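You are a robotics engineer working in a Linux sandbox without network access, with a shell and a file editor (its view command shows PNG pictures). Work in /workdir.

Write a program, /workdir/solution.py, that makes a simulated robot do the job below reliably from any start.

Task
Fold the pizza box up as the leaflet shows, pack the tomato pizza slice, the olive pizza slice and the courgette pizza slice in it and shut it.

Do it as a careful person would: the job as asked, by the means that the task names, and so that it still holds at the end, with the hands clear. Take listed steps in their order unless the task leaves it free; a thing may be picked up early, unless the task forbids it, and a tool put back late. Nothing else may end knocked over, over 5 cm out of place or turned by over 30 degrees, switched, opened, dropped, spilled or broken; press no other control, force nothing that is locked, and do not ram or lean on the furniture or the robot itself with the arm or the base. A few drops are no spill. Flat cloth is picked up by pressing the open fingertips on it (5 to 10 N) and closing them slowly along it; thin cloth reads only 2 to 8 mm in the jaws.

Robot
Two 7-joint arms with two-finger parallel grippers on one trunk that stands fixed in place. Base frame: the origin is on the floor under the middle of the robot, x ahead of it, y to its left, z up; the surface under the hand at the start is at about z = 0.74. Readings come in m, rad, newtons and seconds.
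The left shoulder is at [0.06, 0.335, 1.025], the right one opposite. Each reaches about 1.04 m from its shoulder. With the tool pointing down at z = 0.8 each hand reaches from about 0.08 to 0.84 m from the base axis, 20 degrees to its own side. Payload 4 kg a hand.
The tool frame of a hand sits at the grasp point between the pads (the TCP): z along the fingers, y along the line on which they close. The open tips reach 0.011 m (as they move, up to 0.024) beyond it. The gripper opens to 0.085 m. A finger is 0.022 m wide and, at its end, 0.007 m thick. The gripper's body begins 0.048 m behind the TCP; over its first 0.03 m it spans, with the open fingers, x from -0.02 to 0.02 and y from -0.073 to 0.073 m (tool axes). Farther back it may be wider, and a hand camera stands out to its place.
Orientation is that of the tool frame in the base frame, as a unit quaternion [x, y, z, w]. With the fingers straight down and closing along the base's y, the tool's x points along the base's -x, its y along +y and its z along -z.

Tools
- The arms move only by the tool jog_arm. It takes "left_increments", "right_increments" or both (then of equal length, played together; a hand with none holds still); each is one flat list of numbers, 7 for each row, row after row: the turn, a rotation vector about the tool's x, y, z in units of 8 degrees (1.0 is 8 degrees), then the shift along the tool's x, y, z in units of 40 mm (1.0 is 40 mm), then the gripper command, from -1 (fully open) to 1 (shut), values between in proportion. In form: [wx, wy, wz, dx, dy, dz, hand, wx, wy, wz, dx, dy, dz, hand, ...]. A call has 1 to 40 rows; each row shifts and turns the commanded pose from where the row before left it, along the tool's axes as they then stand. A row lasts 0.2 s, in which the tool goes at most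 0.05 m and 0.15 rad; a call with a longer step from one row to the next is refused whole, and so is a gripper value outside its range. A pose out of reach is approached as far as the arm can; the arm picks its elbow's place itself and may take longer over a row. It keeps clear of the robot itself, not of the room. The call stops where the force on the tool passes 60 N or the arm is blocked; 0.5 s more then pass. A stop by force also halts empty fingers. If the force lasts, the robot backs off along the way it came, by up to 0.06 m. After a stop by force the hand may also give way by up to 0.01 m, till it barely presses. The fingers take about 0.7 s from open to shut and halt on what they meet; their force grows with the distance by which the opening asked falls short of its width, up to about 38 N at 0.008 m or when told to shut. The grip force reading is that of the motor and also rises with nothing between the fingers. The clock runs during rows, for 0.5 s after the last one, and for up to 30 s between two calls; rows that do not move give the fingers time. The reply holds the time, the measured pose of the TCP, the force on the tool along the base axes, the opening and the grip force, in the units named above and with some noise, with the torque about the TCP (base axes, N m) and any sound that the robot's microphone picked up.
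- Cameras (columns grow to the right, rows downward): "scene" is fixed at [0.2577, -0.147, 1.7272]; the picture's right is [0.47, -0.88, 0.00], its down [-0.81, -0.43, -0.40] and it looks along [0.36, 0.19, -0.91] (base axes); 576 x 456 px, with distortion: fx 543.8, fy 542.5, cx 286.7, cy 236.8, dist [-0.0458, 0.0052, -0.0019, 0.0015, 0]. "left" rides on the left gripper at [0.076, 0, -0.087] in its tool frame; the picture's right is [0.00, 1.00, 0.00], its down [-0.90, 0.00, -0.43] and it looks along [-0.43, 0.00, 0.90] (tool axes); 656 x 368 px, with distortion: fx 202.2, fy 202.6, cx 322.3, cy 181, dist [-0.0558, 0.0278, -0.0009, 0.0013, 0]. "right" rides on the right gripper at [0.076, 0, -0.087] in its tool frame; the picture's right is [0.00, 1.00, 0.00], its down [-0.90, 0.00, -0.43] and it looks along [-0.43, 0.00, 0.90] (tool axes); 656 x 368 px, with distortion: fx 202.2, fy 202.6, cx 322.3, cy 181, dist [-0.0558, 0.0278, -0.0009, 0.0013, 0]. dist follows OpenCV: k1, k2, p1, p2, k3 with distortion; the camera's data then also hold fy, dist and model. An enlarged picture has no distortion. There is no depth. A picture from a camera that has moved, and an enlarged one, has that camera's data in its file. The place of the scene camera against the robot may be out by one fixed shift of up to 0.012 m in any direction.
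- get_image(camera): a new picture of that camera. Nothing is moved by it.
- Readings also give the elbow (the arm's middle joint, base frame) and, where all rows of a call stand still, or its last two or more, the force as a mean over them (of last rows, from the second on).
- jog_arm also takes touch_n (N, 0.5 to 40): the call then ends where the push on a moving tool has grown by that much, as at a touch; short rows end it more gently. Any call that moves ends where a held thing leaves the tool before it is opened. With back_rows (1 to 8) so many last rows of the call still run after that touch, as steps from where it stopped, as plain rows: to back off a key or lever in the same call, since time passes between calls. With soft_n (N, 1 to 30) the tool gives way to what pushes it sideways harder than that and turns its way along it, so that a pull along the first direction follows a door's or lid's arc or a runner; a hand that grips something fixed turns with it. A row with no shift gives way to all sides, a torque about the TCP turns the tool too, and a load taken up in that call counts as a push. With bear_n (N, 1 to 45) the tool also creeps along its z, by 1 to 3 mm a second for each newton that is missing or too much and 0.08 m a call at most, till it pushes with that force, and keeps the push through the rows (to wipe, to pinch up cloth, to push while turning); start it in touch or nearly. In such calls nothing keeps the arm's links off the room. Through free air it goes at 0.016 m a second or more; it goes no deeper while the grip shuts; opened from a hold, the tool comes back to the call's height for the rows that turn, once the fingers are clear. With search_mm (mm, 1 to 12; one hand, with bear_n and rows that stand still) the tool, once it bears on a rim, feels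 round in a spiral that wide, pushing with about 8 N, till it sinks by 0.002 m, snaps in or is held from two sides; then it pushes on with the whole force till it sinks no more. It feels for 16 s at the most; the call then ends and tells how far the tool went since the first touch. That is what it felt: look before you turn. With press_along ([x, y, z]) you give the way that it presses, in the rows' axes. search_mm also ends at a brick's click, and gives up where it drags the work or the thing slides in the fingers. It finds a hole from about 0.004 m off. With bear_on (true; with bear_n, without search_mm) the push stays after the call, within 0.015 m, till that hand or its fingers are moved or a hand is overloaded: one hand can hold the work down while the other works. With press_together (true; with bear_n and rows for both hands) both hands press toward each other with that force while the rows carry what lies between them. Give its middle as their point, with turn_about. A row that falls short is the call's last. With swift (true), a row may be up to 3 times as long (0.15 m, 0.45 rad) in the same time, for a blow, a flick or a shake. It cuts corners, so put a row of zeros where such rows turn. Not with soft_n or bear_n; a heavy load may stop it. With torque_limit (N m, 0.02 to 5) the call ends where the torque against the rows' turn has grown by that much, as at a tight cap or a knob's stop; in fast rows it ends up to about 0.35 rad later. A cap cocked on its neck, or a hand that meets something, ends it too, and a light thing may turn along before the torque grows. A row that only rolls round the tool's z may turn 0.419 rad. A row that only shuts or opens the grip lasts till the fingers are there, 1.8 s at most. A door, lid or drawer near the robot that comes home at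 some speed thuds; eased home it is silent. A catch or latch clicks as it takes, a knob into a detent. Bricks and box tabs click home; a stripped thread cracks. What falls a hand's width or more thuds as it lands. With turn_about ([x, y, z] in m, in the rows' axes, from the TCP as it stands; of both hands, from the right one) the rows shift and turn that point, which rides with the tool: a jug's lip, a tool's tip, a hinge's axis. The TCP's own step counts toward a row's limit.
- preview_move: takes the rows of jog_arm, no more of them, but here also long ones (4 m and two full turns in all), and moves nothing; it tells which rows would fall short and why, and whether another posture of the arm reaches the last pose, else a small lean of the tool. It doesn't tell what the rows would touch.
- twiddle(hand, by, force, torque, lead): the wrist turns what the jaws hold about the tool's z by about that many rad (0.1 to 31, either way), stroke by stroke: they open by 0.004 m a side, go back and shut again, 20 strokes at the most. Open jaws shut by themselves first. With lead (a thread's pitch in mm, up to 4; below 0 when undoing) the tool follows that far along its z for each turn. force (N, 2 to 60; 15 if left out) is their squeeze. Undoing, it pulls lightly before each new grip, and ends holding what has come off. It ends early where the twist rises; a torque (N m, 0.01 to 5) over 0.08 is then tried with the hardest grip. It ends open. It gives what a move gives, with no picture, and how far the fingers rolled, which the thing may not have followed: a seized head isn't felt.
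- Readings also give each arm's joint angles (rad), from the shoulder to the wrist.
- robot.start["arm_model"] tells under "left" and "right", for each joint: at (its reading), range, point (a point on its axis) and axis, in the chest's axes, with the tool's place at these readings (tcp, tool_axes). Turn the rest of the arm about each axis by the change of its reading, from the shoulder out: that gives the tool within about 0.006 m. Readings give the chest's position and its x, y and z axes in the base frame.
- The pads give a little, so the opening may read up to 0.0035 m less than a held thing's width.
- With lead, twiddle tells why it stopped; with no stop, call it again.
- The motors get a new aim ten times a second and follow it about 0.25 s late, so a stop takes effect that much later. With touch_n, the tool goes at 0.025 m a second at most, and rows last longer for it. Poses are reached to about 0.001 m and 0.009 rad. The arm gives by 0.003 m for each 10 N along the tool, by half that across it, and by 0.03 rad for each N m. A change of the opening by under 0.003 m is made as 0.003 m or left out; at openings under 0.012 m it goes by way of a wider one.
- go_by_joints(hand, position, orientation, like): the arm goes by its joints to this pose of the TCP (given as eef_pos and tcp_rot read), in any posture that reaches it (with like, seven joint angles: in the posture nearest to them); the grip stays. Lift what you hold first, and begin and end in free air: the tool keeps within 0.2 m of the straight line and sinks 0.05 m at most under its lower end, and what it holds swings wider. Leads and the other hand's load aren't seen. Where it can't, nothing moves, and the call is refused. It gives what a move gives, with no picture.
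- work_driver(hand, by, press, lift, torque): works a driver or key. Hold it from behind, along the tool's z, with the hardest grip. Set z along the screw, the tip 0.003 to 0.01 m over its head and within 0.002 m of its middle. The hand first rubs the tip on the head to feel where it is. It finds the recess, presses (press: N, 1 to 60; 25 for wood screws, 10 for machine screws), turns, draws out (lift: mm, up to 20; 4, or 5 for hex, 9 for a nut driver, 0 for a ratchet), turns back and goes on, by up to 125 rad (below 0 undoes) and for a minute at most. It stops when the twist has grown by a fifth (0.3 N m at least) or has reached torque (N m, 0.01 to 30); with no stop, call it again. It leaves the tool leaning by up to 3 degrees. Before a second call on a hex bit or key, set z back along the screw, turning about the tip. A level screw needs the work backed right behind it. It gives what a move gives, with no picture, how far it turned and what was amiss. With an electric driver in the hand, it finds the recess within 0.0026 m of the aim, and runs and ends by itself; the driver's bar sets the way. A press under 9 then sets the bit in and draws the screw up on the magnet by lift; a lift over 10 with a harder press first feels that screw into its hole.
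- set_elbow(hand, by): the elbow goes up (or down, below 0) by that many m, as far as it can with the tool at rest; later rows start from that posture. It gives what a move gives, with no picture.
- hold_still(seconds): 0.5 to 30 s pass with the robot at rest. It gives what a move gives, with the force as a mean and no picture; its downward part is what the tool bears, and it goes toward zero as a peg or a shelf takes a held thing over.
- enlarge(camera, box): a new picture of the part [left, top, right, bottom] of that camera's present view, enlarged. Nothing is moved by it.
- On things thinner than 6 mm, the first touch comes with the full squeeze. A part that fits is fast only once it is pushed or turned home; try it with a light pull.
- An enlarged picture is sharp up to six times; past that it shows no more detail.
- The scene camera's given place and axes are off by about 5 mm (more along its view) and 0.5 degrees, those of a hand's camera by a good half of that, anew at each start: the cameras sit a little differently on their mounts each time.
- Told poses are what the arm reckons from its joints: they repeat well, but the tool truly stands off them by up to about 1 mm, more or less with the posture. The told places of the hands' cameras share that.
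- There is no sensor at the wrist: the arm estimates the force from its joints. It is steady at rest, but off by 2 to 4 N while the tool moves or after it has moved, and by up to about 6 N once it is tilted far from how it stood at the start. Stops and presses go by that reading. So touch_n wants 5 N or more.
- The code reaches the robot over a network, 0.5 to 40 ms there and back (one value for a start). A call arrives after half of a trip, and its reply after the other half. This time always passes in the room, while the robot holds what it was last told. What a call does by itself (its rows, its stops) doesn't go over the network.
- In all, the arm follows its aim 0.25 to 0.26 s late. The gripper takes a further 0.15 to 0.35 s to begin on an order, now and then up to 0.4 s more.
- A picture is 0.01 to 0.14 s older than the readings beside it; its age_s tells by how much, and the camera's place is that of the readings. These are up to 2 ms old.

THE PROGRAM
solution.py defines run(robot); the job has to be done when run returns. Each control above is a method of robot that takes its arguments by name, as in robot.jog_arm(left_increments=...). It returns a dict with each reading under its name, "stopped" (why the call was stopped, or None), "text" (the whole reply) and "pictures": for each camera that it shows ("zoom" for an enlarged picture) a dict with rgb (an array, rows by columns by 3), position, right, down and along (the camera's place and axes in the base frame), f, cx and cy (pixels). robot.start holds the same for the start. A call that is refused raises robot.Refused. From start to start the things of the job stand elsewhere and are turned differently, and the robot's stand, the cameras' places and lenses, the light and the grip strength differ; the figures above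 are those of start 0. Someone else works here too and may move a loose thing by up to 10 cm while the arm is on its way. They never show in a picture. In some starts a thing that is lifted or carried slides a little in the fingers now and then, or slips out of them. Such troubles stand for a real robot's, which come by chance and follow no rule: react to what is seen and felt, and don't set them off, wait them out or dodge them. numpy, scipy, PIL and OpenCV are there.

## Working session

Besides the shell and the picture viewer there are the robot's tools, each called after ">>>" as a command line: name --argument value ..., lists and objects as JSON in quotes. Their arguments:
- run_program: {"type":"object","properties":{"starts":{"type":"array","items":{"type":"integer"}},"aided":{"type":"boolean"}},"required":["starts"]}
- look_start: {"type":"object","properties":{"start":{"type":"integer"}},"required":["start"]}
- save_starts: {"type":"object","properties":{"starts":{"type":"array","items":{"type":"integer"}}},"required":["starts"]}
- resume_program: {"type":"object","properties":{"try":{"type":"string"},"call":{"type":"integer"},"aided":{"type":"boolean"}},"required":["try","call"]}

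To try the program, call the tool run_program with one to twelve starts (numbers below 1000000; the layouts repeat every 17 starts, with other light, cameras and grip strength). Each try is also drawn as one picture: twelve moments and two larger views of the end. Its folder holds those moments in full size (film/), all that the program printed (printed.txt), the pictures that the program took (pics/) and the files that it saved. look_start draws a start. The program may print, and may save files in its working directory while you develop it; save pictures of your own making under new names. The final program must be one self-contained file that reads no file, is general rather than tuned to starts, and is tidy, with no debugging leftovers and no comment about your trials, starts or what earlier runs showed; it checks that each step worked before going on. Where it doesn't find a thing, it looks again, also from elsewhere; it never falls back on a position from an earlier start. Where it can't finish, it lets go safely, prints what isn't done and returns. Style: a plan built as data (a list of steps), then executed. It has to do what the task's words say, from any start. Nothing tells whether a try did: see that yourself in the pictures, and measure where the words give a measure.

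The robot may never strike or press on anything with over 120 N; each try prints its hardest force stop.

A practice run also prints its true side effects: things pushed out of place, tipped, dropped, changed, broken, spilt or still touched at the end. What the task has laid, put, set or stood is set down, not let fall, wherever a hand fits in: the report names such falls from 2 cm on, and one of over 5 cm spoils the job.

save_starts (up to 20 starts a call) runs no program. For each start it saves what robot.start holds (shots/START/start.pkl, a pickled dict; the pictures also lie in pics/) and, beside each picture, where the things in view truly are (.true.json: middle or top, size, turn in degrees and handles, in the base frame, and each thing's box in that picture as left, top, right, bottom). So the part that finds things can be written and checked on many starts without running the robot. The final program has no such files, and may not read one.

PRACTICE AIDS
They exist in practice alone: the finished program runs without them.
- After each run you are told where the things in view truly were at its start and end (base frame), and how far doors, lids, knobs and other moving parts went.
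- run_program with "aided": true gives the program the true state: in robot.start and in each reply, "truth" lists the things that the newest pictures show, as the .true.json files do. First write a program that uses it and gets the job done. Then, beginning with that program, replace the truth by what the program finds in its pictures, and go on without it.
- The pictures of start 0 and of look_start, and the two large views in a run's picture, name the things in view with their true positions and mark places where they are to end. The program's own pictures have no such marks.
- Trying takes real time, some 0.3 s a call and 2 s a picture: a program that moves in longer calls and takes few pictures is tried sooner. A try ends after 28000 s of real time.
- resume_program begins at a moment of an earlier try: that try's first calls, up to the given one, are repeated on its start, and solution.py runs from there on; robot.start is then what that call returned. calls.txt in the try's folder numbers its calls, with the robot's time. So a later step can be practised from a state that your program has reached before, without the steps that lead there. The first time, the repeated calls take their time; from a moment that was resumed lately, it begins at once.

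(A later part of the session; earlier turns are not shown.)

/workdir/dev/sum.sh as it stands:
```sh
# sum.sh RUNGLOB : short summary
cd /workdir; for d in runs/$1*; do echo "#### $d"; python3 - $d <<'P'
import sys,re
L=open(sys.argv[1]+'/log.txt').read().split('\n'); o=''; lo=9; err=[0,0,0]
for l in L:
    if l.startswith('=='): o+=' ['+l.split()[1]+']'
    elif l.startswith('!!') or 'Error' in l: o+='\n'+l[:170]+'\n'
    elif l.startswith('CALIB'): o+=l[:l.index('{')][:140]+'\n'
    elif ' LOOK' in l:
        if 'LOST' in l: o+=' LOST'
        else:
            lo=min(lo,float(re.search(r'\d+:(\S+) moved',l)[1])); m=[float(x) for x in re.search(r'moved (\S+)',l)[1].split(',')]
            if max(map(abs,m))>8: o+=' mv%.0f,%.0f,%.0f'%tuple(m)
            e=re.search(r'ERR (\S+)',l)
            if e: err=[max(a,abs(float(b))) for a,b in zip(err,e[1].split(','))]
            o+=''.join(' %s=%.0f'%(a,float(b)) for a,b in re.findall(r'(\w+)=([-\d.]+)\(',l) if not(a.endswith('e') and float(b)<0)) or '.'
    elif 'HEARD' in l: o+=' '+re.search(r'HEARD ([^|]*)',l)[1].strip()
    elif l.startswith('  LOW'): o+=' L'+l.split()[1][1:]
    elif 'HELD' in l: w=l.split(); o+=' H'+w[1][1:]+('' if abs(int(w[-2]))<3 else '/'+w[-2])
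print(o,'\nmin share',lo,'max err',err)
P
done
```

>>> run_program --starts '[23,1023,1025,1033,1017,1021,1001,1002,1029,1007]' --aided true

```text
start 23: the program ran to its end; ended at 413 s after 197 calls; force stops 0; side effects: none; picture: runs/066_start23/film.png
truly, at the start (base frame, m): pizza box middle [0.602, 0.168, 0.741], turned 11.0 degrees; tomato pizza slice middle [0.692, -0.204, 0.762], turned 63.0 degrees; pizza box inside top [0.602, 0.17, 0.743], turned 11.0 degrees; olive pizza slice middle [0.625, -0.165, 0.762], turned 57.0 degrees; courgette pizza slice middle [0.557, -0.125, 0.762], turned 56.0 degrees; pizza board middle [0.625, -0.165, 0.746], turned 60.0 degrees; pizza box left side middle [0.487, 0.145, 0.741], turned to 0.0 degrees (shut 90.0, open 0.0); pizza box left back ear middle [0.467, 0.25, 0.741], turned to 0.0 degrees (shut 90.0, open 0.0); pizza box left front ear middle [0.509, 0.04, 0.741], turned to -0.0 degrees (shut 90.0, open 0.0); pizza box back wall middle [0.581, 0.274, 0.741], turned to -0.0 degrees (shut 90.0, open 0.0); pizza box front wall middle [0.623, 0.063, 0.741], turned to -0.0 degrees (shut 90.0, open 0.0); pizza box left lid wing middle [0.456, 0.356, 0.741], turned to 0.0 degrees (shut 90.0, open 0.0); pizza box wall top middle [0.629, 0.035, 0.741], turned to -0.0 degrees (shut 90.0, open 0.0); pizza box inner wall middle [0.635, 0.007, 0.741], turned to -0.0 degrees (shut 90.0, open 0.0); pizza box lid middle [0.561, 0.374, 0.741], turned to 0.0 degrees (shut 90.0, open 0.0); pizza box right side middle [0.717, 0.191, 0.741], turned to 0.0 degrees (shut 90.0, open 0.0)
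truly, at the end (base frame, m): pizza box middle [0.56, 0.171, 0.742], turned 3.0 degrees; tomato pizza slice middle [0.699, -0.177, 0.762], turned 60.0 degrees; pizza box inside top [0.56, 0.173, 0.743], turned 3.0 degrees; olive pizza slice middle [0.635, -0.132, 0.762], turned 54.0 degrees; courgette pizza slice middle [0.562, -0.103, 0.762], turned 57.0 degrees; pizza box left front ear middle [0.503, 0.088, 0.766], turned to 87.0 degrees (shut 90.0, open 0.0); pizza box right front ear middle [0.626, 0.094, 0.766], turned to 85.1 degrees (shut 90.0, open 0.0); pizza box front wall middle [0.566, 0.064, 0.742], turned to 0.1 degrees (shut 90.0, open 0.0); pizza box left side middle [0.469, 0.166, 0.767], turned to 91.9 degrees (shut 90.0, open 0.0); pizza box wall top middle [0.567, 0.035, 0.742], turned to -0.1 degrees (shut 90.0, open 0.0); pizza box right side middle [0.65, 0.177, 0.767], turned to 91.9 degrees (shut 90.0, open 0.0); pizza box inner wall middle [0.569, 0.007, 0.742], turned to -0.1 degrees (shut 90.0, open 0.0); pizza box left back ear middle [0.493, 0.245, 0.766], turned to 90.7 degrees (shut 90.0, open 0.0); pizza box right back ear middle [0.617, 0.253, 0.766], turned to 89.0 degrees (shut 90.0, open 0.0); pizza box back wall middle [0.553, 0.278, 0.742], turned to -0.0 degrees (shut 90.0, open 0.0); pizza box lid flap middle [0.542, 0.478, 0.742], turned to 0.0 degrees (shut 90.0, open 0.0)
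truly, parts that move: pizza box left side turns from 90 (shut) to 0 (open) degrees: 0 at the start, 0 to 159.2 on the way, 91.9 at the end; pizza box left back ear turns from 90 (shut) to 0 (open) degrees: 0 at the start, -73.1 to 172 on the way, 90.7 at the end; pizza box left front ear turns from 90 (shut) to 0 (open) degrees: -0 at the start, -73.1 to 170.1 on the way, 87 at the end; pizza box back wall turns from 90 (shut) to 0 (open) degrees: -0 at the start, -0 to 0.2 on the way, -0 at the end; pizza box front wall turns from 90 (shut) to 0 (open) degrees: -0 at the start, -0 to 0.9 on the way, 0.1 at the end; pizza box left lid wing turns from 90 (shut) to 0 (open) degrees: 0 at the start, 0 to 0.1 on the way, 0.1 at the end; pizza box wall top turns from 90 (shut) to 0 (open) degrees: -0 at the start, -0.1 to -0 on the way, -0.1 at the end; pizza box inner wall turns from 90 (shut) to 0 (open) degrees: -0 at the start, -0.1 to -0 on the way, -0.1 at the end
crease the inner wall: the arm stopped: stopped in row 3 (right hand): the held thing left the tool; the commanded pose is now the measured one
crease the inner wall: the arm stopped: stopped in row 2 (right hand): the held thing left the tool; the commanded pose is now the measured one
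crease the inner wall: the edge slips off the fingers
Not done: crease the inner wall; fold the front wall up, roll the inner wall over and lock it; slide the box within easy reach; fold the near wing up; fold the far wing up; fold the flap up; lift the lid off the table; fold the back wall up; pack the tomato slice; pack the olive slice; make room for the third slice; pack the courgette slice; shut the lid

start 1023: the program ran to its end; ended at 727 s after 371 calls; force stops 0; side effects: none; picture: runs/066_start1023/film.png
truly, at the start (base frame, m): pizza box middle [0.494, 0.222, 0.741], turned 25.0 degrees; tomato pizza slice middle [0.466, -0.178, 0.762], turned -35.0 degrees; pizza box inside top [0.493, 0.224, 0.743], turned 25.0 degrees; olive pizza slice middle [0.513, -0.116, 0.762], turned -41.0 degrees; courgette pizza slice middle [0.561, -0.054, 0.762], turned -41.0 degrees; pizza board middle [0.513, -0.116, 0.746], turned -38.0 degrees; pizza box back wall middle [0.449, 0.32, 0.741], turned to -0.0 degrees (shut 90.0, open 0.0); pizza box left back ear middle [0.343, 0.271, 0.741], turned to 0.0 degrees (shut 90.0, open 0.0); pizza box right back ear middle [0.556, 0.368, 0.741], turned to 0.0 degrees (shut 90.0, open 0.0); pizza box left side middle [0.387, 0.174, 0.741], turned to 0.0 degrees (shut 90.0, open 0.0); pizza box right side middle [0.6, 0.271, 0.741], turned to -0.0 degrees (shut 90.0, open 0.0); pizza box lid middle [0.407, 0.413, 0.741], turned to -0.0 degrees (shut 90.0, open 0.0); pizza box front wall middle [0.538, 0.125, 0.741], turned to -0.0 degrees (shut 90.0, open 0.0); pizza box left lid wing middle [0.308, 0.371, 0.741], turned to 0.0 degrees (shut 90.0, open 0.0); pizza box right lid wing middle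 [0.502, 0.46, 0.741], turned to 0.0 degrees (shut 90.0, open 0.0); pizza box wall top middle [0.55, 0.099, 0.741], turned to -0.0 degrees (shut 90.0, open 0.0)
truly, at the end (base frame, m): pizza box middle [0.519, 0.162, 0.741], turned 1.0 degrees; pizza box wall top middle [0.521, 0.084, 0.792], turned to 93.0 degrees (shut 90.0, open 0.0); pizza box back wall middle [0.517, 0.245, 0.767], turned to 87.5 degrees (shut 90.0, open 0.0); pizza box lid middle [0.519, 0.169, 0.792], turned to 92.6 degrees (shut 90.0, open 0.0); pizza box front wall middle [0.521, 0.08, 0.767], turned to 89.5 degrees (shut 90.0, open 0.0); pizza box lid flap middle [0.521, 0.092, 0.771], turned to 87.1 degrees (shut 90.0, open 0.0); pizza box inner wall middle [0.521, 0.088, 0.767], turned to 86.2 degrees (shut 90.0, open 0.0); pizza board middle [0.513, -0.116, 0.746], turned -38.0 degrees; pizza box right lid wing middle [0.605, 0.168, 0.773], turned to 93.1 degrees (shut 90.0, open 0.0); pizza box left lid wing middle [0.434, 0.164, 0.773], turned to 94.1 degrees (shut 90.0, open 0.0); pizza box right side middle [0.61, 0.165, 0.767], turned to 90.7 degrees (shut 90.0, open 0.0); pizza box left side middle [0.428, 0.16, 0.767], turned to 90.6 degrees (shut 90.0, open 0.0); box leaflet middle [0.812, 0.267, 0.873], turned -89.0 degrees
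truly, parts that move: pizza box back wall turns from 90 (shut) to 0 (open) degrees: -0 at the start, -0.2 to 90.5 on the way, 87.5 at the end; pizza box left back ear turns from 90 (shut) to 0 (open) degrees: 0 at the start, -71 to 172 on the way, 89.5 at the end; pizza box right back ear turns from 90 (shut) to 0 (open) degrees: 0 at the start, -69.4 to 172 on the way, 89.5 at the end; pizza box left side turns from 90 (shut) to 0 (open) degrees: 0 at the start, 0 to 158.6 on the way, 90.6 at the end; pizza box right side turns from 90 (shut) to 0 (open) degrees: -0 at the start, -0 to 158.1 on the way, 90.7 at the end; pizza box lid turns from 90 (shut) to 0 (open) degrees: -0 at the start, -0 to 92.6 on the way, 92.6 at the end; pizza box front wall turns from 90 (shut) to 0 (open) degrees: -0 at the start, -0 to 90.7 on the way, 89.5 at the end; pizza box left lid wing turns from 90 (shut) to 0 (open) degrees: 0 at the start, 0 to 159 on the way, 94.1 at the end

start 1025: the program ran to its end; ended at 730 s after 368 calls; force stops 0; side effects: none; picture: runs/066_start1025/film.png
truly, at the start (base frame, m): pizza box middle [0.617, 0.17, 0.741], turned -30.0 degrees; tomato pizza slice middle [0.596, -0.093, 0.762], turned -169.0 degrees; pizza box inside top [0.618, 0.171, 0.743], turned -30.0 degrees; olive pizza slice middle [0.607, -0.17, 0.762], turned -175.0 degrees; courgette pizza slice middle [0.617, -0.248, 0.762], turned -176.0 degrees; pizza box left side middle [0.515, 0.228, 0.741], turned to 0.0 degrees (shut 90.0, open 0.0); pizza box left front ear middle [0.462, 0.134, 0.741], turned to -0.0 degrees (shut 90.0, open 0.0); pizza box left back ear middle [0.568, 0.321, 0.741], turned to 0.0 degrees (shut 90.0, open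 0.0); pizza box front wall middle [0.564, 0.077, 0.741], turned to -0.0 degrees (shut 90.0, open 0.0); pizza box back wall middle [0.67, 0.263, 0.741], turned to -0.0 degrees (shut 90.0, open 0.0); pizza box wall top middle [0.55, 0.052, 0.741], turned to -0.0 degrees (shut 90.0, open 0.0); pizza board middle [0.607, -0.17, 0.746], turned -172.0 degrees; pizza box inner wall middle [0.536, 0.027, 0.741], turned to -0.0 degrees (shut 90.0, open 0.0); pizza box left lid wing middle [0.63, 0.407, 0.741], turned to 0.0 degrees (shut 90.0, open 0.0); pizza box right side middle [0.719, 0.112, 0.741], turned to 0.0 degrees (shut 90.0, open 0.0); pizza box lid middle [0.721, 0.352, 0.741], turned to 0.0 degrees (shut 90.0, open 0.0)
truly, at the end (base frame, m): pizza box middle [0.545, 0.147, 0.741], turned 0.0 degrees; pizza box wall top middle [0.545, 0.068, 0.793], turned to 82.3 degrees (shut 90.0, open 0.0); pizza box back wall middle [0.545, 0.229, 0.767], turned to 87.5 degrees (shut 90.0, open 0.0); pizza box lid middle [0.545, 0.154, 0.792], turned to 92.5 degrees (shut 90.0, open 0.0); pizza box front wall middle [0.545, 0.065, 0.767], turned to 89.5 degrees (shut 90.0, open 0.0); pizza box inner wall middle [0.545, 0.072, 0.768], turned to 96.9 degrees (shut 90.0, open 0.0); pizza box lid flap middle [0.545, 0.076, 0.771], turned to 87.2 degrees (shut 90.0, open 0.0); pizza box right lid wing middle [0.631, 0.151, 0.773], turned to 92.7 degrees (shut 90.0, open 0.0); pizza box left lid wing middle [0.459, 0.15, 0.773], turned to 93.6 degrees (shut 90.0, open 0.0); pizza board middle [0.607, -0.17, 0.746], turned -172.0 degrees; pizza box right side middle [0.636, 0.147, 0.767], turned to 90.7 degrees (shut 90.0, open 0.0); pizza box left side middle [0.454, 0.146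, 0.767], turned to 90.9 degrees (shut 90.0, open 0.0); box leaflet middle [0.948, 0.107, 0.873], turned -93.0 degrees
truly, parts that move: pizza box left side turns from 90 (shut) to 0 (open) degrees: 0 at the start, 0 to 158.3 on the way, 90.9 at the end; pizza box left front ear turns from 90 (shut) to 0 (open) degrees: -0 at the start, -70.1 to 168.7 on the way, 89.6 at the end; pizza box left back ear turns from 90 (shut) to 0 (open) degrees: 0 at the start, -70.1 to 172 on the way, 89.5 at the end; pizza box front wall turns from 90 (shut) to 0 (open) degrees: -0 at the start, -0 to 90.7 on the way, 89.5 at the end; pizza box back wall turns from 90 (shut) to 0 (open) degrees: -0 at the start, -5 to 90.5 on the way, 87.5 at the end; pizza box wall top turns from 90 (shut) to 0 (open) degrees: -0 at the start, -0 to 83.8 on the way, 82.3 at the end; pizza box inner wall turns from 90 (shut) to 0 (open) degrees: -0 at the start, -0 to 136.2 on the way, 96.9 at the end; pizza box left lid wing turns from 90 (shut) to 0 (open) degrees: 0 at the start, -0.1 to 158.3 on the way, 93.6 at the end

start 1033: the program ran to its end; ended at 696 s after 350 calls; force stops 0; side effects: none; picture: runs/066_start1033/film.png
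truly, at the start (base frame, m): pizza box middle [0.511, 0.175, 0.741], turned 13.0 degrees; tomato pizza slice middle [0.655, -0.15, 0.762], turned 139.0 degrees; pizza box inside top [0.511, 0.177, 0.743], turned 13.0 degrees; olive pizza slice middle [0.601, -0.207, 0.762], turned 133.0 degrees; courgette pizza slice middle [0.547, -0.263, 0.762], turned 133.0 degrees; pizza box left side middle [0.397, 0.149, 0.741], turned to 0.0 degrees (shut 90.0, open 0.0); pizza box left front ear middle [0.422, 0.044, 0.741], turned to -0.0 degrees (shut 90.0, open 0.0); pizza box left back ear middle [0.373, 0.253, 0.741], turned to 0.0 degrees (shut 90.0, open 0.0); pizza box front wall middle [0.535, 0.071, 0.741], turned to -0.0 degrees (shut 90.0, open 0.0); pizza box back wall middle [0.487, 0.28, 0.741], turned to -0.0 degrees (shut 90.0, open 0.0); pizza box wall top middle [0.542, 0.043, 0.741], turned to -0.0 degrees (shut 90.0, open 0.0); pizza board middle [0.601, -0.207, 0.746], turned 136.0 degrees; pizza box inner wall middle [0.549, 0.015, 0.741], turned to -0.0 degrees (shut 90.0, open 0.0); pizza box right side middle [0.625, 0.202, 0.741], turned to 0.0 degrees (shut 90.0, open 0.0); pizza box left lid wing middle [0.359, 0.358, 0.741], turned to 0.0 degrees (shut 90.0, open 0.0); pizza box right front ear middle [0.649, 0.097, 0.741], turned to -0.0 degrees (shut 90.0, open 0.0)
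truly, at the end (base frame, m): pizza box wall top middle [0.526, 0.082, 0.792], turned to 93.4 degrees (shut 90.0, open 0.0); pizza box back wall middle [0.522, 0.243, 0.767], turned to 87.6 degrees (shut 90.0, open 0.0); pizza box lid middle [0.524, 0.168, 0.791], turned to 93.4 degrees (shut 90.0, open 0.0); pizza box front wall middle [0.526, 0.079, 0.767], turned to 89.5 degrees (shut 90.0, open 0.0); pizza box inner wall middle [0.526, 0.086, 0.767], turned to 85.8 degrees (shut 90.0, open 0.0); pizza box lid flap middle [0.526, 0.091, 0.769], turned to 86.3 degrees (shut 90.0, open 0.0); pizza box right lid wing middle [0.61, 0.167, 0.771], turned to 92.6 degrees (shut 90.0, open 0.0); pizza box left lid wing middle [0.438, 0.162, 0.771], turned to 93.2 degrees (shut 90.0, open 0.0); pizza box right side middle [0.615, 0.163, 0.767], turned to 91.2 degrees (shut 90.0, open 0.0); pizza box left side middle [0.433, 0.158, 0.767], turned to 91.4 degrees (shut 90.0, open 0.0); pizza board middle [0.601, -0.207, 0.746], turned 136.0 degrees; box leaflet middle [0.83, 0.184, 0.873], turned -100.0 degrees
truly, parts that move: pizza box left side turns from 90 (shut) to 0 (open) degrees: 0 at the start, 0 to 158.7 on the way, 91.4 at the end; pizza box left front ear turns from 90 (shut) to 0 (open) degrees: -0 at the start, -71.4 to 168.4 on the way, 89.6 at the end; pizza box left back ear turns from 90 (shut) to 0 (open) degrees: 0 at the start, -71.3 to 172 on the way, 89.5 at the end; pizza box front wall turns from 90 (shut) to 0 (open) degrees: -0 at the start, -0 to 90.7 on the way, 89.5 at the end; pizza box back wall turns from 90 (shut) to 0 (open) degrees: -0 at the start, -0.2 to 90.5 on the way, 87.6 at the end; pizza box wall top turns from 90 (shut)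 to 0 (open) degrees: -0 at the start, -0 to 95 on the way, 93.4 at the end; pizza box inner wall turns from 90 (shut) to 0 (open) degrees: -0 at the start, -0 to 136.8 on the way, 85.8 at the end; pizza box right side turns from 90 (shut) to 0 (open) degrees: 0 at the start, 0 to 158.1 on the way, 91.2 at the end

start 1017: the program ran to its end; ended at 802 s after 406 calls; force stops 0; side effects: none; picture: runs/066_start1017/film.png
truly, at the start (base frame, m): pizza box middle [0.599, 0.178, 0.741], turned 3.0 degrees; tomato pizza slice middle [0.504, -0.094, 0.762], turned -93.0 degrees; pizza box inside top [0.599, 0.18, 0.743], turned 3.0 degrees; olive pizza slice middle [0.582, -0.102, 0.762], turned -99.0 degrees; courgette pizza slice middle [0.659, -0.11, 0.762], turned -99.0 degrees; pizza box left side middle [0.482, 0.171, 0.741], turned to 0.0 degrees (shut 90.0, open 0.0); pizza box left back ear middle [0.475, 0.278, 0.741], turned to 0.0 degrees (shut 90.0, open 0.0); pizza box back wall middle [0.592, 0.285, 0.741], turned to -0.0 degrees (shut 90.0, open 0.0); pizza box left front ear middle [0.488, 0.064, 0.741], turned to -0.0 degrees (shut 90.0, open 0.0); pizza box front wall middle [0.605, 0.071, 0.741], turned to -0.0 degrees (shut 90.0, open 0.0); pizza box left lid wing middle [0.479, 0.384, 0.741], turned to 0.0 degrees (shut 90.0, open 0.0); pizza box wall top middle [0.607, 0.042, 0.741], turned to -0.0 degrees (shut 90.0, open 0.0); pizza box lid middle [0.586, 0.387, 0.741], turned to 0.0 degrees (shut 90.0, open 0.0); pizza box right side middle [0.716, 0.185, 0.741], turned to 0.0 degrees (shut 90.0, open 0.0); pizza box inner wall middle [0.609, 0.014, 0.741], turned to -0.0 degrees (shut 90.0, open 0.0);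 pizza box right back ear middle [0.709, 0.292, 0.741], turned to 0.0 degrees (shut 90.0, open 0.0)
truly, at the end (base frame, m): pizza box wall top middle [0.536, 0.072, 0.792], turned to 93.2 degrees (shut 90.0, open 0.0); pizza box back wall middle [0.535, 0.233, 0.767], turned to 87.6 degrees (shut 90.0, open 0.0); pizza box lid middle [0.536, 0.157, 0.792], turned to 93.0 degrees (shut 90.0, open 0.0); pizza box front wall middle [0.536, 0.068, 0.767], turned to 89.5 degrees (shut 90.0, open 0.0); pizza board middle [0.6, -0.097, 0.746], turned -91.0 degrees; pizza box inner wall middle [0.536, 0.075, 0.767], turned to 86.0 degrees (shut 90.0, open 0.0); pizza box lid flap middle [0.536, 0.08, 0.77], turned to 86.7 degrees (shut 90.0, open 0.0); pizza box left lid wing middle [0.45, 0.153, 0.772], turned to 93.3 degrees (shut 90.0, open 0.0); pizza box right lid wing middle [0.622, 0.155, 0.772], turned to 92.7 degrees (shut 90.0, open 0.0); pizza box left side middle [0.445, 0.149, 0.767], turned to 91.2 degrees (shut 90.0, open 0.0); pizza box right side middle [0.627, 0.151, 0.767], turned to 90.1 degrees (shut 90.0, open 0.0); box leaflet middle [0.852, 0.286, 0.873], turned -92.0 degrees
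truly, parts that move: pizza box left side turns from 90 (shut) to 0 (open) degrees: 0 at the start, 0 to 158.6 on the way, 91.2 at the end; pizza box left back ear turns from 90 (shut) to 0 (open) degrees: 0 at the start, -71.2 to 172 on the way, 89.5 at the end; pizza box back wall turns from 90 (shut) to 0 (open) degrees: -0 at the start, -0.6 to 90.5 on the way, 87.6 at the end; pizza box left front ear turns from 90 (shut) to 0 (open) degrees: -0 at the start, -71.2 to 172 on the way, 89.6 at the end; pizza box front wall turns from 90 (shut) to 0 (open) degrees: -0 at the start, -0.1 to 90.8 on the way, 89.5 at the end; pizza box left lid wing turns from 90 (shut) to 0 (open) degrees: 0 at the start, 0 to 158.3 on the way, 93.3 at the end; pizza box wall top turns from 90 (shut) to 0 (open) degrees: -0 at the start, -0 to 95 on the way, 93.2 at the end; pizza box lid turns from 90 (shut) to 0 (open) degrees: 0 at the start, 0 to 93 on the way, 93 at the end
crease the inner wall: the edge slips off the fingers

start 1021: the program ran to its end; ended at 709 s after 360 calls; force stops 0; side effects: none; picture: runs/066_start1021/film.png
truly, at the start (base frame, m): pizza box middle [0.643, 0.27, 0.741], turned 4.0 degrees; tomato pizza slice middle [0.681, -0.099, 0.762], turned -112.0 degrees; pizza box inside top [0.643, 0.272, 0.743], turned 4.0 degrees; olive pizza slice middle [0.751, -0.133, 0.762], turned -118.0 degrees; courgette pizza slice middle [0.821, -0.166, 0.762], turned -119.0 degrees; pizza box left side middle [0.527, 0.262, 0.741], turned to 0.0 degrees (shut 90.0, open 0.0); pizza box left back ear middle [0.519, 0.368, 0.741], turned to 0.0 degrees (shut 90.0, open 0.0); pizza box back wall middle [0.636, 0.377, 0.741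], turned to -0.0 degrees (shut 90.0, open 0.0); pizza box left front ear middle [0.535, 0.155, 0.741], turned to -0.0 degrees (shut 90.0, open 0.0); pizza box front wall middle [0.651, 0.163, 0.741], turned to -0.0 degrees (shut 90.0, open 0.0); pizza box left lid wing middle [0.522, 0.474, 0.741], turned to 0.0 degrees (shut 90.0, open 0.0); pizza box wall top middle [0.653, 0.134, 0.741], turned to -0.0 degrees (shut 90.0, open 0.0); pizza box lid middle [0.628, 0.479, 0.741], turned to 0.0 degrees (shut 90.0, open 0.0); pizza box inner wall middle [0.655, 0.106, 0.741], turned to -0.0 degrees (shut 90.0, open 0.0); pizza box right side middle [0.76, 0.279, 0.741], turned to 0.0 degrees (shut 90.0, open 0.0); pizza box right back ear middle [0.752, 0.385, 0.741], turned to 0.0 degrees (shut 90.0, open 0.0)
truly, at the end (base frame, m): pizza box middle [0.553, 0.143, 0.741], turned 0.0 degrees; pizza box wall top middle [0.553, 0.065, 0.792], turned to 93.3 degrees (shut 90.0, open 0.0); pizza box back wall middle [0.553, 0.225, 0.767], turned to 90.5 degrees (shut 90.0, open 0.0); pizza box lid middle [0.553, 0.148, 0.794], turned to 88.2 degrees (shut 90.0, open 0.0); pizza box front wall middle [0.553, 0.061, 0.767], turned to 89.4 degrees (shut 90.0, open 0.0); pizza box lid flap middle [0.553, 0.072, 0.775], turned to 91.9 degrees (shut 90.0, open 0.0); pizza box right lid wing middle [0.64, 0.144, 0.775], turned to 89.1 degrees (shut 90.0, open 0.0); pizza box left lid wing middle [0.467, 0.144, 0.775], turned to 91.8 degrees (shut 90.0, open 0.0); pizza box left front ear middle [0.434, 0.053, 0.766], turned to -66.6 degrees (shut 90.0, open 0.0); pizza box right side middle [0.644, 0.144, 0.767], turned to 90.1 degrees (shut 90.0, open 0.0); pizza box left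 side middle [0.461, 0.143, 0.767], turned to 88.6 degrees (shut 90.0, open 0.0); pizza board middle [0.751, -0.133, 0.746], turned -116.0 degrees; box leaflet middle [0.901, 0.228, 0.873], turned -87.0 degrees
truly, parts that move: pizza box left side turns from 90 (shut) to 0 (open) degrees: 0 at the start, 0 to 158.6 on the way, 88.6 at the end; pizza box left back ear turns from 90 (shut) to 0 (open) degrees: 0 at the start, -71.1 to 172 on the way, 110.3 at the end; pizza box back wall turns from 90 (shut) to 0 (open) degrees: -0 at the start, -0.4 to 91.4 on the way, 90.5 at the end; pizza box left front ear turns from 90 (shut) to 0 (open) degrees: -0 at the start, -71.1 to -0 on the way, -66.6 at the end; pizza box front wall turns from 90 (shut) to 0 (open) degrees: -0 at the start, -0 to 90.7 on the way, 89.4 at the end; pizza box left lid wing turns from 90 (shut) to 0 (open) degrees: 0 at the start, 0 to 156.8 on the way, 91.8 at the end; pizza box wall top turns from 90 (shut) to 0 (open) degrees: -0 at the start, -0 to 94.9 on the way, 93.3 at the end; pizza box lid turns from 90 (shut) to 0 (open) degrees: 0 at the start, 0 to 88.2 on the way, 88.2 at the end

start 1001: the program ran to its end; ended at 714 s after 358 calls; force stops 0; side effects: none; picture: runs/066_start1001/film.png
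truly, at the start (base frame, m): pizza box middle [0.567, 0.169, 0.741], turned 19.0 degrees; tomato pizza slice middle [0.562, -0.281, 0.762], turned 1.0 degrees; pizza box inside top [0.567, 0.17, 0.743], turned 19.0 degrees; olive pizza slice middle [0.564, -0.203, 0.762], turned -5.0 degrees; courgette pizza slice middle [0.567, -0.126, 0.762], turned -5.0 degrees; pizza box back wall middle [0.532, 0.27, 0.741], turned to -0.0 degrees (shut 90.0, open 0.0); pizza box left side middle [0.456, 0.13, 0.741], turned to 0.0 degrees (shut 90.0, open 0.0); pizza box left back ear middle [0.422, 0.231, 0.741], turned to 0.0 degrees (shut 90.0, open 0.0); pizza board middle [0.564, -0.203, 0.746], turned -2.0 degrees; pizza box front wall middle [0.602, 0.067, 0.741], turned to -0.0 degrees (shut 90.0, open 0.0); pizza box left front ear middle [0.492, 0.029, 0.741], turned to -0.0 degrees (shut 90.0, open 0.0); pizza box lid middle [0.499, 0.366, 0.741], turned to 0.0 degrees (shut 90.0, open 0.0); pizza box right side middle [0.678, 0.207, 0.741], turned to 0.0 degrees (shut 90.0, open 0.0); pizza box right back ear middle [0.643, 0.308, 0.741], turned to 0.0 degrees (shut 90.0, open 0.0); pizza box left lid wing middle [0.397, 0.335, 0.741], turned to 0.0 degrees (shut 90.0, open 0.0); pizza box wall top middle [0.612, 0.04, 0.741], turned to -0.0 degrees (shut 90.0, open 0.0)
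truly, at the end (base frame, m): pizza box wall top middle [0.552, 0.072, 0.792], turned to 93.1 degrees (shut 90.0, open 0.0); pizza box back wall middle [0.544, 0.233, 0.767], turned to 87.5 degrees (shut 90.0, open 0.0); pizza box lid middle [0.548, 0.157, 0.792], turned to 92.5 degrees (shut 90.0, open 0.0); pizza box front wall middle [0.553, 0.069, 0.767], turned to 89.5 degrees (shut 90.0, open 0.0); pizza box lid flap middle [0.552, 0.08, 0.771], turned to 87.2 degrees (shut 90.0, open 0.0); pizza box inner wall middle [0.552, 0.076, 0.767], turned to 86.1 degrees (shut 90.0, open 0.0); pizza box right lid wing middle [0.634, 0.159, 0.773], turned to 92.3 degrees (shut 90.0, open 0.0); pizza box left lid wing middle [0.462, 0.15, 0.773], turned to 93.0 degrees (shut 90.0, open 0.0); pizza box right side middle [0.639, 0.155, 0.767], turned to 91.1 degrees (shut 90.0, open 0.0); pizza box left side middle [0.457, 0.146, 0.767], turned to 89.8 degrees (shut 90.0, open 0.0); pizza board middle [0.564, -0.203, 0.746], turned -2.0 degrees; box leaflet middle [0.844, 0.175, 0.873], turned -89.0 degrees
truly, parts that move: pizza box back wall turns from 90 (shut) to 0 (open) degrees: -0 at the start, -0.2 to 90.5 on the way, 87.5 at the end; pizza box left side turns from 90 (shut) to 0 (open) degrees: 0 at the start, 0 to 158 on the way, 89.8 at the end; pizza box left back ear turns from 90 (shut) to 0 (open) degrees: 0 at the start, -69.3 to 172 on the way, 89.4 at the end; pizza box front wall turns from 90 (shut) to 0 (open) degrees: -0 at the start, -0 to 90.7 on the way, 89.5 at the end; pizza box left front ear turns from 90 (shut) to 0 (open) degrees: -0 at the start, -69.3 to 169.8 on the way, 89.6 at the end; pizza box lid turns from 90 (shut) to 0 (open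) degrees: 0 at the start, 0 to 92.5 on the way, 92.5 at the end; pizza box right side turns from 90 (shut) to 0 (open) degrees: 0 at the start, 0 to 157.8 on the way, 91.1 at the end; pizza box right back ear turns from 90 (shut) to 0 (open) degrees: 0 at the start, -68.3 to 172 on the way, 89.5 at the end

start 1002: the program ran to its end; ended at 784 s after 384 calls; force stops 0; side effects: none; picture: runs/066_start1002/film.png
truly, at the start (base frame, m): pizza box middle [0.633, 0.184, 0.741], turned 6.0 degrees; tomato pizza slice middle [0.664, -0.223, 0.762], turned 5.0 degrees; pizza box inside top [0.633, 0.186, 0.743], turned 6.0 degrees; olive pizza slice middle [0.662, -0.145, 0.762], turned -1.0 degrees; courgette pizza slice middle [0.66, -0.067, 0.762], turned -2.0 degrees; pizza box left side middle [0.517, 0.173, 0.741], turned to 0.0 degrees (shut 90.0, open 0.0); pizza box left back ear middle [0.507, 0.279, 0.741], turned to 0.0 degrees (shut 90.0, open 0.0); pizza box left front ear middle [0.527, 0.066, 0.741], turned to -0.0 degrees (shut 90.0, open 0.0); pizza board middle [0.662, -0.145, 0.746], turned 2.0 degrees; pizza box back wall middle [0.623, 0.291, 0.741], turned to -0.0 degrees (shut 90.0, open 0.0); pizza box front wall middle [0.644, 0.077, 0.741], turned to -0.0 degrees (shut 90.0, open 0.0); pizza box left lid wing middle [0.506, 0.385, 0.741], turned to 0.0 degrees (shut 90.0, open 0.0); pizza box wall top middle [0.647, 0.049, 0.741], turned to -0.0 degrees (shut 90.0, open 0.0); pizza box lid middle [0.613, 0.393, 0.741], turned to 0.0 degrees (shut 90.0, open 0.0); pizza box inner wall middle [0.649, 0.02, 0.741], turned to -0.0 degrees (shut 90.0, open 0.0); pizza box right side middle [0.75, 0.196, 0.741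], turned to 0.0 degrees (shut 90.0, open 0.0)
truly, at the end (base frame, m): pizza box wall top middle [0.557, 0.073, 0.793], turned to 83.3 degrees (shut 90.0, open 0.0); pizza box back wall middle [0.557, 0.233, 0.767], turned to 90.2 degrees (shut 90.0, open 0.0); pizza box lid middle [0.557, 0.156, 0.793], turned to 89.7 degrees (shut 90.0, open 0.0); pizza box front wall middle [0.557, 0.069, 0.767], turned to 89.4 degrees (shut 90.0, open 0.0); pizza box lid flap middle [0.557, 0.08, 0.772], turned to 90.5 degrees (shut 90.0, open 0.0); pizza box inner wall middle [0.557, 0.076, 0.768], turned to 95.8 degrees (shut 90.0, open 0.0); pizza board middle [0.646, -0.132, 0.746], turned 1.0 degrees; pizza box right lid wing middle [0.644, 0.153, 0.773], turned to 90.9 degrees (shut 90.0, open 0.0); pizza box left lid wing middle [0.471, 0.152, 0.773], turned to 93.9 degrees (shut 90.0, open 0.0); pizza box left front ear middle [0.438, 0.061, 0.767], turned to -67.4 degrees (shut 90.0, open 0.0); pizza box right side middle [0.648, 0.152, 0.767], turned to 90.8 degrees (shut 90.0, open 0.0); pizza box left side middle [0.465, 0.151, 0.767], turned to 89.1 degrees (shut 90.0, open 0.0); box leaflet middle [0.943, 0.205, 0.873], turned -76.0 degrees
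truly, parts that move: pizza box left side turns from 90 (shut) to 0 (open) degrees: 0 at the start, 0 to 159.1 on the way, 89.1 at the end; pizza box left back ear turns from 90 (shut) to 0 (open) degrees: 0 at the start, -72.6 to 172 on the way, 108.6 at the end; pizza box left front ear turns from 90 (shut) to 0 (open) degrees: -0 at the start, -72.7 to -0 on the way, -67.4 at the end; pizza box back wall turns from 90 (shut) to 0 (open) degrees: -0 at the start, -0.2 to 90.8 on the way, 90.2 at the end; pizza box front wall turns from 90 (shut) to 0 (open) degrees: -0 at the start, -0 to 90.8 on the way, 89.4 at the end; pizza box left lid wing turns from 90 (shut) to 0 (open) degrees: 0 at the start, 0 to 159.3 on the way, 93.9 at the end; pizza box wall top turns from 90 (shut) to 0 (open) degrees: -0 at the start, -0 to 84.8 on the way, 83.3 at the end; pizza box lid turns from 90 (shut) to 0 (open) degrees: 0 at the start, 0 to 89.7 on the way, 89.7 at the end
crease the inner wall: the arm stopped: stopped in row 3 (right hand): the held thing left the tool; the commanded pose is now the measured one

start 1029: the program ran to its end; ended at 837 s after 409 calls; force stops 1, the hardest at 60 N; side effects: none; picture: runs/066_start1029/film.png
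truly, at the start (base frame, m): pizza box middle [0.557, 0.192, 0.741], turned -17.0 degrees; tomato pizza slice middle [0.415, -0.246, 0.762], turned -28.0 degrees; pizza box inside top [0.557, 0.194, 0.743], turned -17.0 degrees; olive pizza slice middle [0.455, -0.179, 0.762], turned -34.0 degrees; courgette pizza slice middle [0.495, -0.113, 0.762], turned -34.0 degrees; pizza box left side middle [0.444, 0.225, 0.741], turned to 0.0 degrees (shut 90.0, open 0.0); pizza box front wall middle [0.526, 0.089, 0.741], turned to -0.0 degrees (shut 90.0, open 0.0); pizza box left front ear middle [0.414, 0.122, 0.741], turned to -0.0 degrees (shut 90.0, open 0.0); pizza box wall top middle [0.518, 0.061, 0.741], turned to -0.0 degrees (shut 90.0, open 0.0); pizza box back wall middle [0.587, 0.295, 0.741], turned to -0.0 degrees (shut 90.0, open 0.0); pizza box left back ear middle [0.475, 0.328, 0.741], turned to 0.0 degrees (shut 90.0, open 0.0); pizza box inner wall middle [0.51, 0.034, 0.741], turned to -0.0 degrees (shut 90.0, open 0.0); pizza box right side middle [0.669, 0.159, 0.741], turned to 0.0 degrees (shut 90.0, open 0.0); pizza board middle [0.455, -0.179, 0.746], turned -31.0 degrees; pizza box right front ear middle [0.638, 0.056, 0.741], turned to -0.0 degrees (shut 90.0, open 0.0); pizza box right back ear middle [0.699, 0.261, 0.741], turned to 0.0 degrees (shut 90.0, open 0.0)
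truly, at the end (base frame, m): pizza box wall top middle [0.525, 0.071, 0.792], turned to 93.1 degrees (shut 90.0, open 0.0); pizza box back wall middle [0.528, 0.232, 0.767], turned to 87.6 degrees (shut 90.0, open 0.0); pizza box lid middle [0.527, 0.156, 0.792], turned to 92.6 degrees (shut 90.0, open 0.0); pizza box front wall middle [0.525, 0.067, 0.767], turned to 89.5 degrees (shut 90.0, open 0.0); pizza box inner wall middle [0.525, 0.074, 0.767], turned to 86.1 degrees (shut 90.0, open 0.0); pizza box lid flap middle [0.526, 0.079, 0.771], turned to 87.1 degrees (shut 90.0, open 0.0); pizza box right lid wing middle [0.612, 0.152, 0.773], turned to 93.3 degrees (shut 90.0, open 0.0); pizza box left lid wing middle [0.441, 0.154, 0.773], turned to 94.1 degrees (shut 90.0, open 0.0); pizza box right side middle [0.617, 0.148, 0.767], turned to 91.4 degrees (shut 90.0, open 0.0); pizza box left side middle [0.435, 0.15, 0.767], turned to 91.0 degrees (shut 90.0, open 0.0); pizza board middle [0.444, -0.208, 0.746], turned -25.0 degrees; box leaflet middle [0.891, 0.093, 0.873], turned -114.0 degrees
truly, parts that move: pizza box left side turns from 90 (shut) to 0 (open) degrees: 0 at the start, 0 to 158.8 on the way, 91 at the end; pizza box front wall turns from 90 (shut) to 0 (open) degrees: -0 at the start, -0 to 90.7 on the way, 89.5 at the end; pizza box left front ear turns from 90 (shut) to 0 (open) degrees: -0 at the start, -71.8 to 167.9 on the way, 89.6 at the end; pizza box wall top turns from 90 (shut) to 0 (open) degrees: -0 at the start, -0.1 to 94.9 on the way, 93.1 at the end; pizza box back wall turns from 90 (shut) to 0 (open) degrees: -0 at the start, -6.4 to 90.8 on the way, 87.6 at the end; pizza box left back ear turns from 90 (shut)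 to 0 (open) degrees: 0 at the start, -71.8 to 172 on the way, 91.1 at the end; pizza box inner wall turns from 90 (shut) to 0 (open) degrees: -0 at the start, -0.1 to 135.9 on the way, 86.1 at the end; pizza box right side turns from 90 (shut) to 0 (open) degrees: 0 at the start, 0 to 157.9 on the way, 91.4 at the end
fold the near back ear in: the arm stopped: stopped in row 5 (right hand): the force on the tool passed its limit at 60 N (the readings are from after the stop); the commanded pose is now the measured one

start 1007: the program ran to its end; ended at 737 s after 377 calls; force stops 0; side effects: none; picture: runs/066_start1007/film.png
truly, at the start (base frame, m): pizza box middle [0.591, 0.157, 0.741], turned -9.0 degrees; tomato pizza slice middle [0.511, -0.263, 0.762], turned -49.0 degrees; pizza box inside top [0.591, 0.159, 0.743], turned -9.0 degrees; olive pizza slice middle [0.573, -0.216, 0.762], turned -55.0 degrees; courgette pizza slice middle [0.634, -0.168, 0.762], turned -56.0 degrees; pizza box left back ear middle [0.492, 0.281, 0.741], turned to 0.0 degrees (shut 90.0, open 0.0); pizza box left side middle [0.475, 0.176, 0.741], turned to 0.0 degrees (shut 90.0, open 0.0); pizza box back wall middle [0.608, 0.263, 0.741], turned to -0.0 degrees (shut 90.0, open 0.0); pizza board middle [0.573, -0.216, 0.746], turned -53.0 degrees; pizza box left lid wing middle [0.519, 0.384, 0.741], turned to 0.0 degrees (shut 90.0, open 0.0); pizza box left front ear middle [0.458, 0.07, 0.741], turned to -0.0 degrees (shut 90.0, open 0.0); pizza box lid middle [0.624, 0.364, 0.741], turned to 0.0 degrees (shut 90.0, open 0.0); pizza box front wall middle [0.574, 0.051, 0.741], turned to -0.0 degrees (shut 90.0, open 0.0); pizza box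 wall top middle [0.569, 0.023, 0.741], turned to -0.0 degrees (shut 90.0, open 0.0); pizza box right back ear middle [0.723, 0.244, 0.741], turned to 0.0 degrees (shut 90.0, open 0.0); pizza box right side middle [0.706, 0.139, 0.741], turned to 0.0 degrees (shut 90.0, open 0.0)
truly, at the end (base frame, m): pizza box wall top middle [0.528, 0.031, 0.792], turned to 91.8 degrees (shut 90.0, open 0.0); pizza box back wall middle [0.52, 0.192, 0.767], turned to 87.5 degrees (shut 90.0, open 0.0); pizza box lid middle [0.524, 0.117, 0.793], turned to 92.2 degrees (shut 90.0, open 0.0); pizza box front wall middle [0.528, 0.028, 0.767], turned to 89.5 degrees (shut 90.0, open 0.0); pizza box lid flap middle [0.527, 0.039, 0.772], turned to 87.4 degrees (shut 90.0, open 0.0); pizza box inner wall middle [0.528, 0.035, 0.767], turned to 87.4 degrees (shut 90.0, open 0.0); pizza box right lid wing middle [0.61, 0.117, 0.773], turned to 92.2 degrees (shut 90.0, open 0.0); pizza box left lid wing middle [0.438, 0.109, 0.773], turned to 92.9 degrees (shut 90.0, open 0.0); pizza board middle [0.573, -0.216, 0.746], turned -53.0 degrees; pizza box right side middle [0.615, 0.114, 0.767], turned to 90.8 degrees (shut 90.0, open 0.0); pizza box left side middle [0.433, 0.105, 0.767], turned to 90.9 degrees (shut 90.0, open 0.0); box leaflet middle [0.886, 0.095, 0.873], turned -93.0 degrees
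truly, parts that move: pizza box left back ear turns from 90 (shut) to 0 (open) degrees: 0 at the start, -72.7 to 171.9 on the way, 90.2 at the end; pizza box left side turns from 90 (shut) to 0 (open) degrees: 0 at the start, 0 to 159.1 on the way, 90.9 at the end; pizza box back wall turns from 90 (shut) to 0 (open) degrees: -0 at the start, -5.3 to 90.5 on the way, 87.5 at the end; pizza box left lid wing turns from 90 (shut) to 0 (open) degrees: 0 at the start, 0 to 157.1 on the way, 92.9 at the end; pizza box left front ear turns from 90 (shut) to 0 (open) degrees: -0 at the start, -72.7 to 169 on the way, 89.6 at the end; pizza box lid turns from 90 (shut) to 0 (open) degrees: 0 at the start, 0 to 92.2 on the way, 92.2 at the end; pizza box front wall turns from 90 (shut) to 0 (open) degrees: -0 at the start, -0.1 to 90.7 on the way, 89.5 at the end; pizza box wall top turns from 90 (shut) to 0 (open) degrees: -0 at the start, -0 to 93.4 on the way, 91.8 at the end
```

```bash
cd /workdir; sh dev/sum.sh 066
```

```text
#### runs/066_start1001
 [0]CALIB 567,168,740 19.1 ERR -0.6,-1.4,-0.2  edge 348.0 best (array([540., 164., 740.]), 1, np.float64(199.5837077844313)) loose 3 
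. [1]. mv9,1,4... [2].. ns=93 [3] fs=92 [4] mv-5,-9,3 fbe=90 [5] nbe=88 [6].. nfe=90 [7] ffe=87 [8] ns=92 [9] fs=93 [10] iw=32 [11] click, click fw=90 wt=94 iw=86 [12] [13].. nw=94 [14].. fag=90 [15] flp=54 [16].. l=16 [17] bw=42 l=20 [18] L.76 H.97 H.82 H.78. [19] L.76 H.98 H.85 H.83. [20]. [21] L.65 H.96 H.75 H.68. [22]. bw=88 l=93 flp=87 
min share 0.71 max err [1.6, 1.9, 1.2]
#### runs/066_start1002
 [0]CALIB 634,183,740 5.7 ERR +0.7,-0.8,+0.1  edge 448.0 best (array([556., 216., 740.]), 1, np.float64(199.58769835695549)) loose 3 
. [1]. mv14,-4,1... [2].. ns=93 nfe=96 [3] fs=92 [4] mv-9,-18,2 fbe=90 [5] mv14,-23,-1 nbe=87 [6] [7].. ffe=88 [8] [9] fs=91 [10]
!! crease the inner wall: the arm stopped: stopped in row 3 (right hand): the held thing left the tool; the commanded pose is now the measured one
 iw=-0 [1].... iw=34 [11] click, click fw=90 wt=94 iw=86 [12]. mv1,11,0. [13].. nw=94 [14].. fag=90 [15] flp=54 [16].. l=15 [17] bw=42 l=18 [18] L.77 H.96 H.86 H.84. [19] L.75 H.97 H.87 H.84. [20]. [21] L.63 H.93 H.81 H.75. [22]. bw=90 l=91 flp=112 
min share 0.57 max err [2.6, 2.2, 0.7]
#### runs/066_start1007
 [0]CALIB 591,157,740 -8.9 ERR +0.2,-0.8,+0.3  edge 396.0 best (array([524., 156., 740.]), 1, np.float64(72.19813341976226)) loose 3 
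. [1]. mv12,0,-2... [2].. ns=93 [3] fs=92 [4] fbe=87 [5] mv27,-44,2 nbe=47 nbe=96 [6].. nfe=89 [7] ffe=86 [8] ns=91 [9] fs=91 [10] iw=32 [11] click, click fw=90 wt=94 iw=86 [12]. mv12,1,2. [13].. nw=92 [14].. fag=90 [15] flp=52 [16].. l=15 [17] bw=42 l=17 [18] L.77 H.96 H.88 H.82. [19] L.78 H.97 H.90 H.85. [20]. [21] L.66 H.95 H.86 H.83. [22]. bw=86 l=94 flp=87 
min share 0.74 max err [2.0, 1.6, 0.5]
#### runs/066_start1017
 [0]CALIB 599,178,740 3.4 ERR -0.3,-0.8,-0.0  edge 384.0 best (array([512., 224., 740.]), 1, np.float64(469.74605504922687)) loose 3 
. [1]. mv14,-6,-0... [2].. ns=94 nfe=39 [3] fs=94 [4] mv-9,-19,2 fbe=90 [5] mv8,-10,-1 nbe=92 [6]... nfe=97 [7] ffe=88 [8] ns=92 [9] fs=91 [10]
!! crease the inner wall: the edge slips off the fingers
 iw=2.. iw=28 [11] click, click fw=90 wt=94 iw=86 [12]. mv-6,8,-0. [13].. nw=95 [14].. fag=93 [15] flp=55 [16].. l=14 [17] bw=39 l=22 [18] L.63 H.96 H.97 H.93. [19] L.72 H.99 H.96 H.93. [20]. [21] L.56 H.95 H.94 H.92. [22]. bw=87 l=93 flp=87 
min share 0.7 max err [1.4, 1.4, 0.5]
#### runs/066_start1021
 [0]CALIB 644,270,740 4.3 ERR +1.0,+0.2,+0.3  edge 448.0 best (array([552., 172., 740.]), 1, np.float64(460.70362245452304)) loose 2 
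. [1]. mv16,12,0... [2].. ns=94 nfe=118 [3] fs=93 [4] fbe=92 [5] nbe=91 [6] [7].. ffe=88 [8] ns=91 [9] fs=93 [10] iw=31 [11] click, click fw=90 wt=94 iw=86 [12].. [13].. nw=92 [14].. fag=91 [15] flp=55 [16].. l=15 [17] bw=44 l=16 [18] L.82 H.95 H.90 H.87. [19] L.79 H.99 H.89 H.87. [20]. [21] L.62 H.86 H.84 H.76. [22]. bw=91 l=84 flp=87 
min share 0.57 max err [2.7, 1.4, 1.0]
#### runs/066_start1023
 [0]CALIB 495,223,740 24.7 ERR +0.6,-0.0,+0.1  edge 348.0 best (array([516., 252., 740.]), 1, np.float64(142.79763255667282)) loose 3 
. [1].... [2].. ns=93 [3] fs=93 [4] fbe=91 [5] nbe=89 [6].. nfe=88 [7] ffe=87 [8] ns=91 [9] fs=92 [10] iw=34 [11] click, click fw=90 wt=94 iw=86 [12]. mv2,14,-0. [13].. nw=95 [14].. fag=91 [15] flp=54 [16].. l=14 [17] bw=43 l=18 [18] L.81 H.95 H.84 H.86. [19] L.80 H.98 H.91 H.91 H.93. [20]. [21] L.68 H.95 H.84 H.81. [22]. bw=88 l=93 flp=87 
min share 0.74 max err [2.8, 1.4, 0.9]
#### runs/066_start1025
 [0]CALIB 617,170,740 -29.7 ERR +0.5,-0.2,+0.3  edge 436.0 best (array([544., 192., 740.]), 1, np.float64(196.822065787073)) loose 3 
. [1]. mv20,-1,-8... [2].. ns=93 [3] fs=93 [4] mv-6,-8,2 fbe=90 [5] mv9,-4,-2 nbe=90 [6].. nfe=87 [7] ffe=87 [8] ns=91 [9] fs=93 [10] iw=31 [11] click, click fw=90 wt=94 iw=86 [12].. [13].. nw=92 [14].. fag=92 [15] flp=52 [16].. l=15 [17] bw=42 l=21 [18] L.83 H.97 H.86 H.81. [19] L.79 H.97 H.86 H.84. [20]. [21] L.66 H.94 H.87 H.84. [22]. bw=88 l=93 flp=87 
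min share 0.58 max err [3.6, 1.5, 0.7]
#### runs/066_start1029
 [0]CALIB 557,191,740 -16.4 ERR +0.9,-1.3,+0.4  edge 348.0 best (array([524., 192., 740.]), 1, np.float64(169.61984170520665)) loose 3 
. [1]. mv8,0,-4. [2].. ns=93 [3] fs=93 [4] mv-5,-8,2 fbe=88 [5] mv38,-44,-8 nbe=7
!! fold the near back ear in: the arm stopped: stopped in row 5 (right hand): the force on the tool passed its limit at 60 N (the readings are from after the stop); the c
 mv20,-59,-18 nbe=8 [1]. mv7,-11,-7..... nbe=98 [6].. nfe=87 [7] ffe=90 [8] ns=91 [9] fs=91 [10] iw=31 [11] click, click fw=90 wt=94 iw=86 [12].. [13].. nw=94 [14].. fag=92 [15] flp=54 [16].. l=15 [17] bw=40 l=20 [18] L.83 H.98 H.75 H.73. [19] L.77 H.98 H.87 H.88. [20]. [21] L.66 H.93 H.78 H.77. [22]. bw=88 l=93 flp=87 
min share 0.62 max err [1.6, 2.5, 0.5]
#### runs/066_start1033
 [0]CALIB 512,176,740 13.0 ERR +0.9,+0.5,-0.0  edge 348.0 best (array([516., 168., 740.]), 1, np.float64(46.05129588141718)) loose 3 
. [1].. [2].. ns=93 [3] fs=93 [4] fbe=87 [5] mv8,-4,-3 nbe=87 [6].. nfe=90 [7] ffe=87 [8] ns=91 [9] fs=92 [10] iw=35 [11] click, click fw=90 wt=94 iw=86 [12] [13].. nw=93 [14].. fag=90 [15] flp=54 [16].. l=16 [17] bw=42 l=22 [18] L.81 H.93 H.94 H.86 H.83. [19] L.80 H.97 H.91 H.85. [20]. [21] L.63 H.95 H.90 H.82. [22]. bw=87 l=94 flp=87 
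min share 0.74 max err [1.9, 3.3, 0.9]
#### runs/066_start23
 [0]CALIB 603,169,740 11.6 ERR +0.7,+0.4,+0.3  edge 440.0 best (array([548., 188., 740.]), 1, np.float64(125.52652716491176)) loose 3 
. [1]. mv13,-4,3... [2].. ns=94 [3] fs=93 [4] fbe=89 [5] mv10,-11,-2 nbe=92 [6].. nfe=88 [7] ffe=86 [8] ns=92 [9] fs=91 [10]
!! crease the inner wall: the arm stopped: stopped in row 3 (right hand): the held thing left the tool; the commanded pose is now the measured one
 iw=2..
!! crease the inner wall: the arm stopped: stopped in row 2 (right hand): the held thing left the tool; the commanded pose is now the measured one
 iw=2..
!! crease the inner wall: the edge slips off the fingers
 iw=2
!! Not done: crease the inner wall; fold the front wall up, roll the inner wall over and lock it; slide the box within easy reach; fold the near wing up; fold the far win
 
min share 0.71 max err [1.0, 1.0, 0.5]
```

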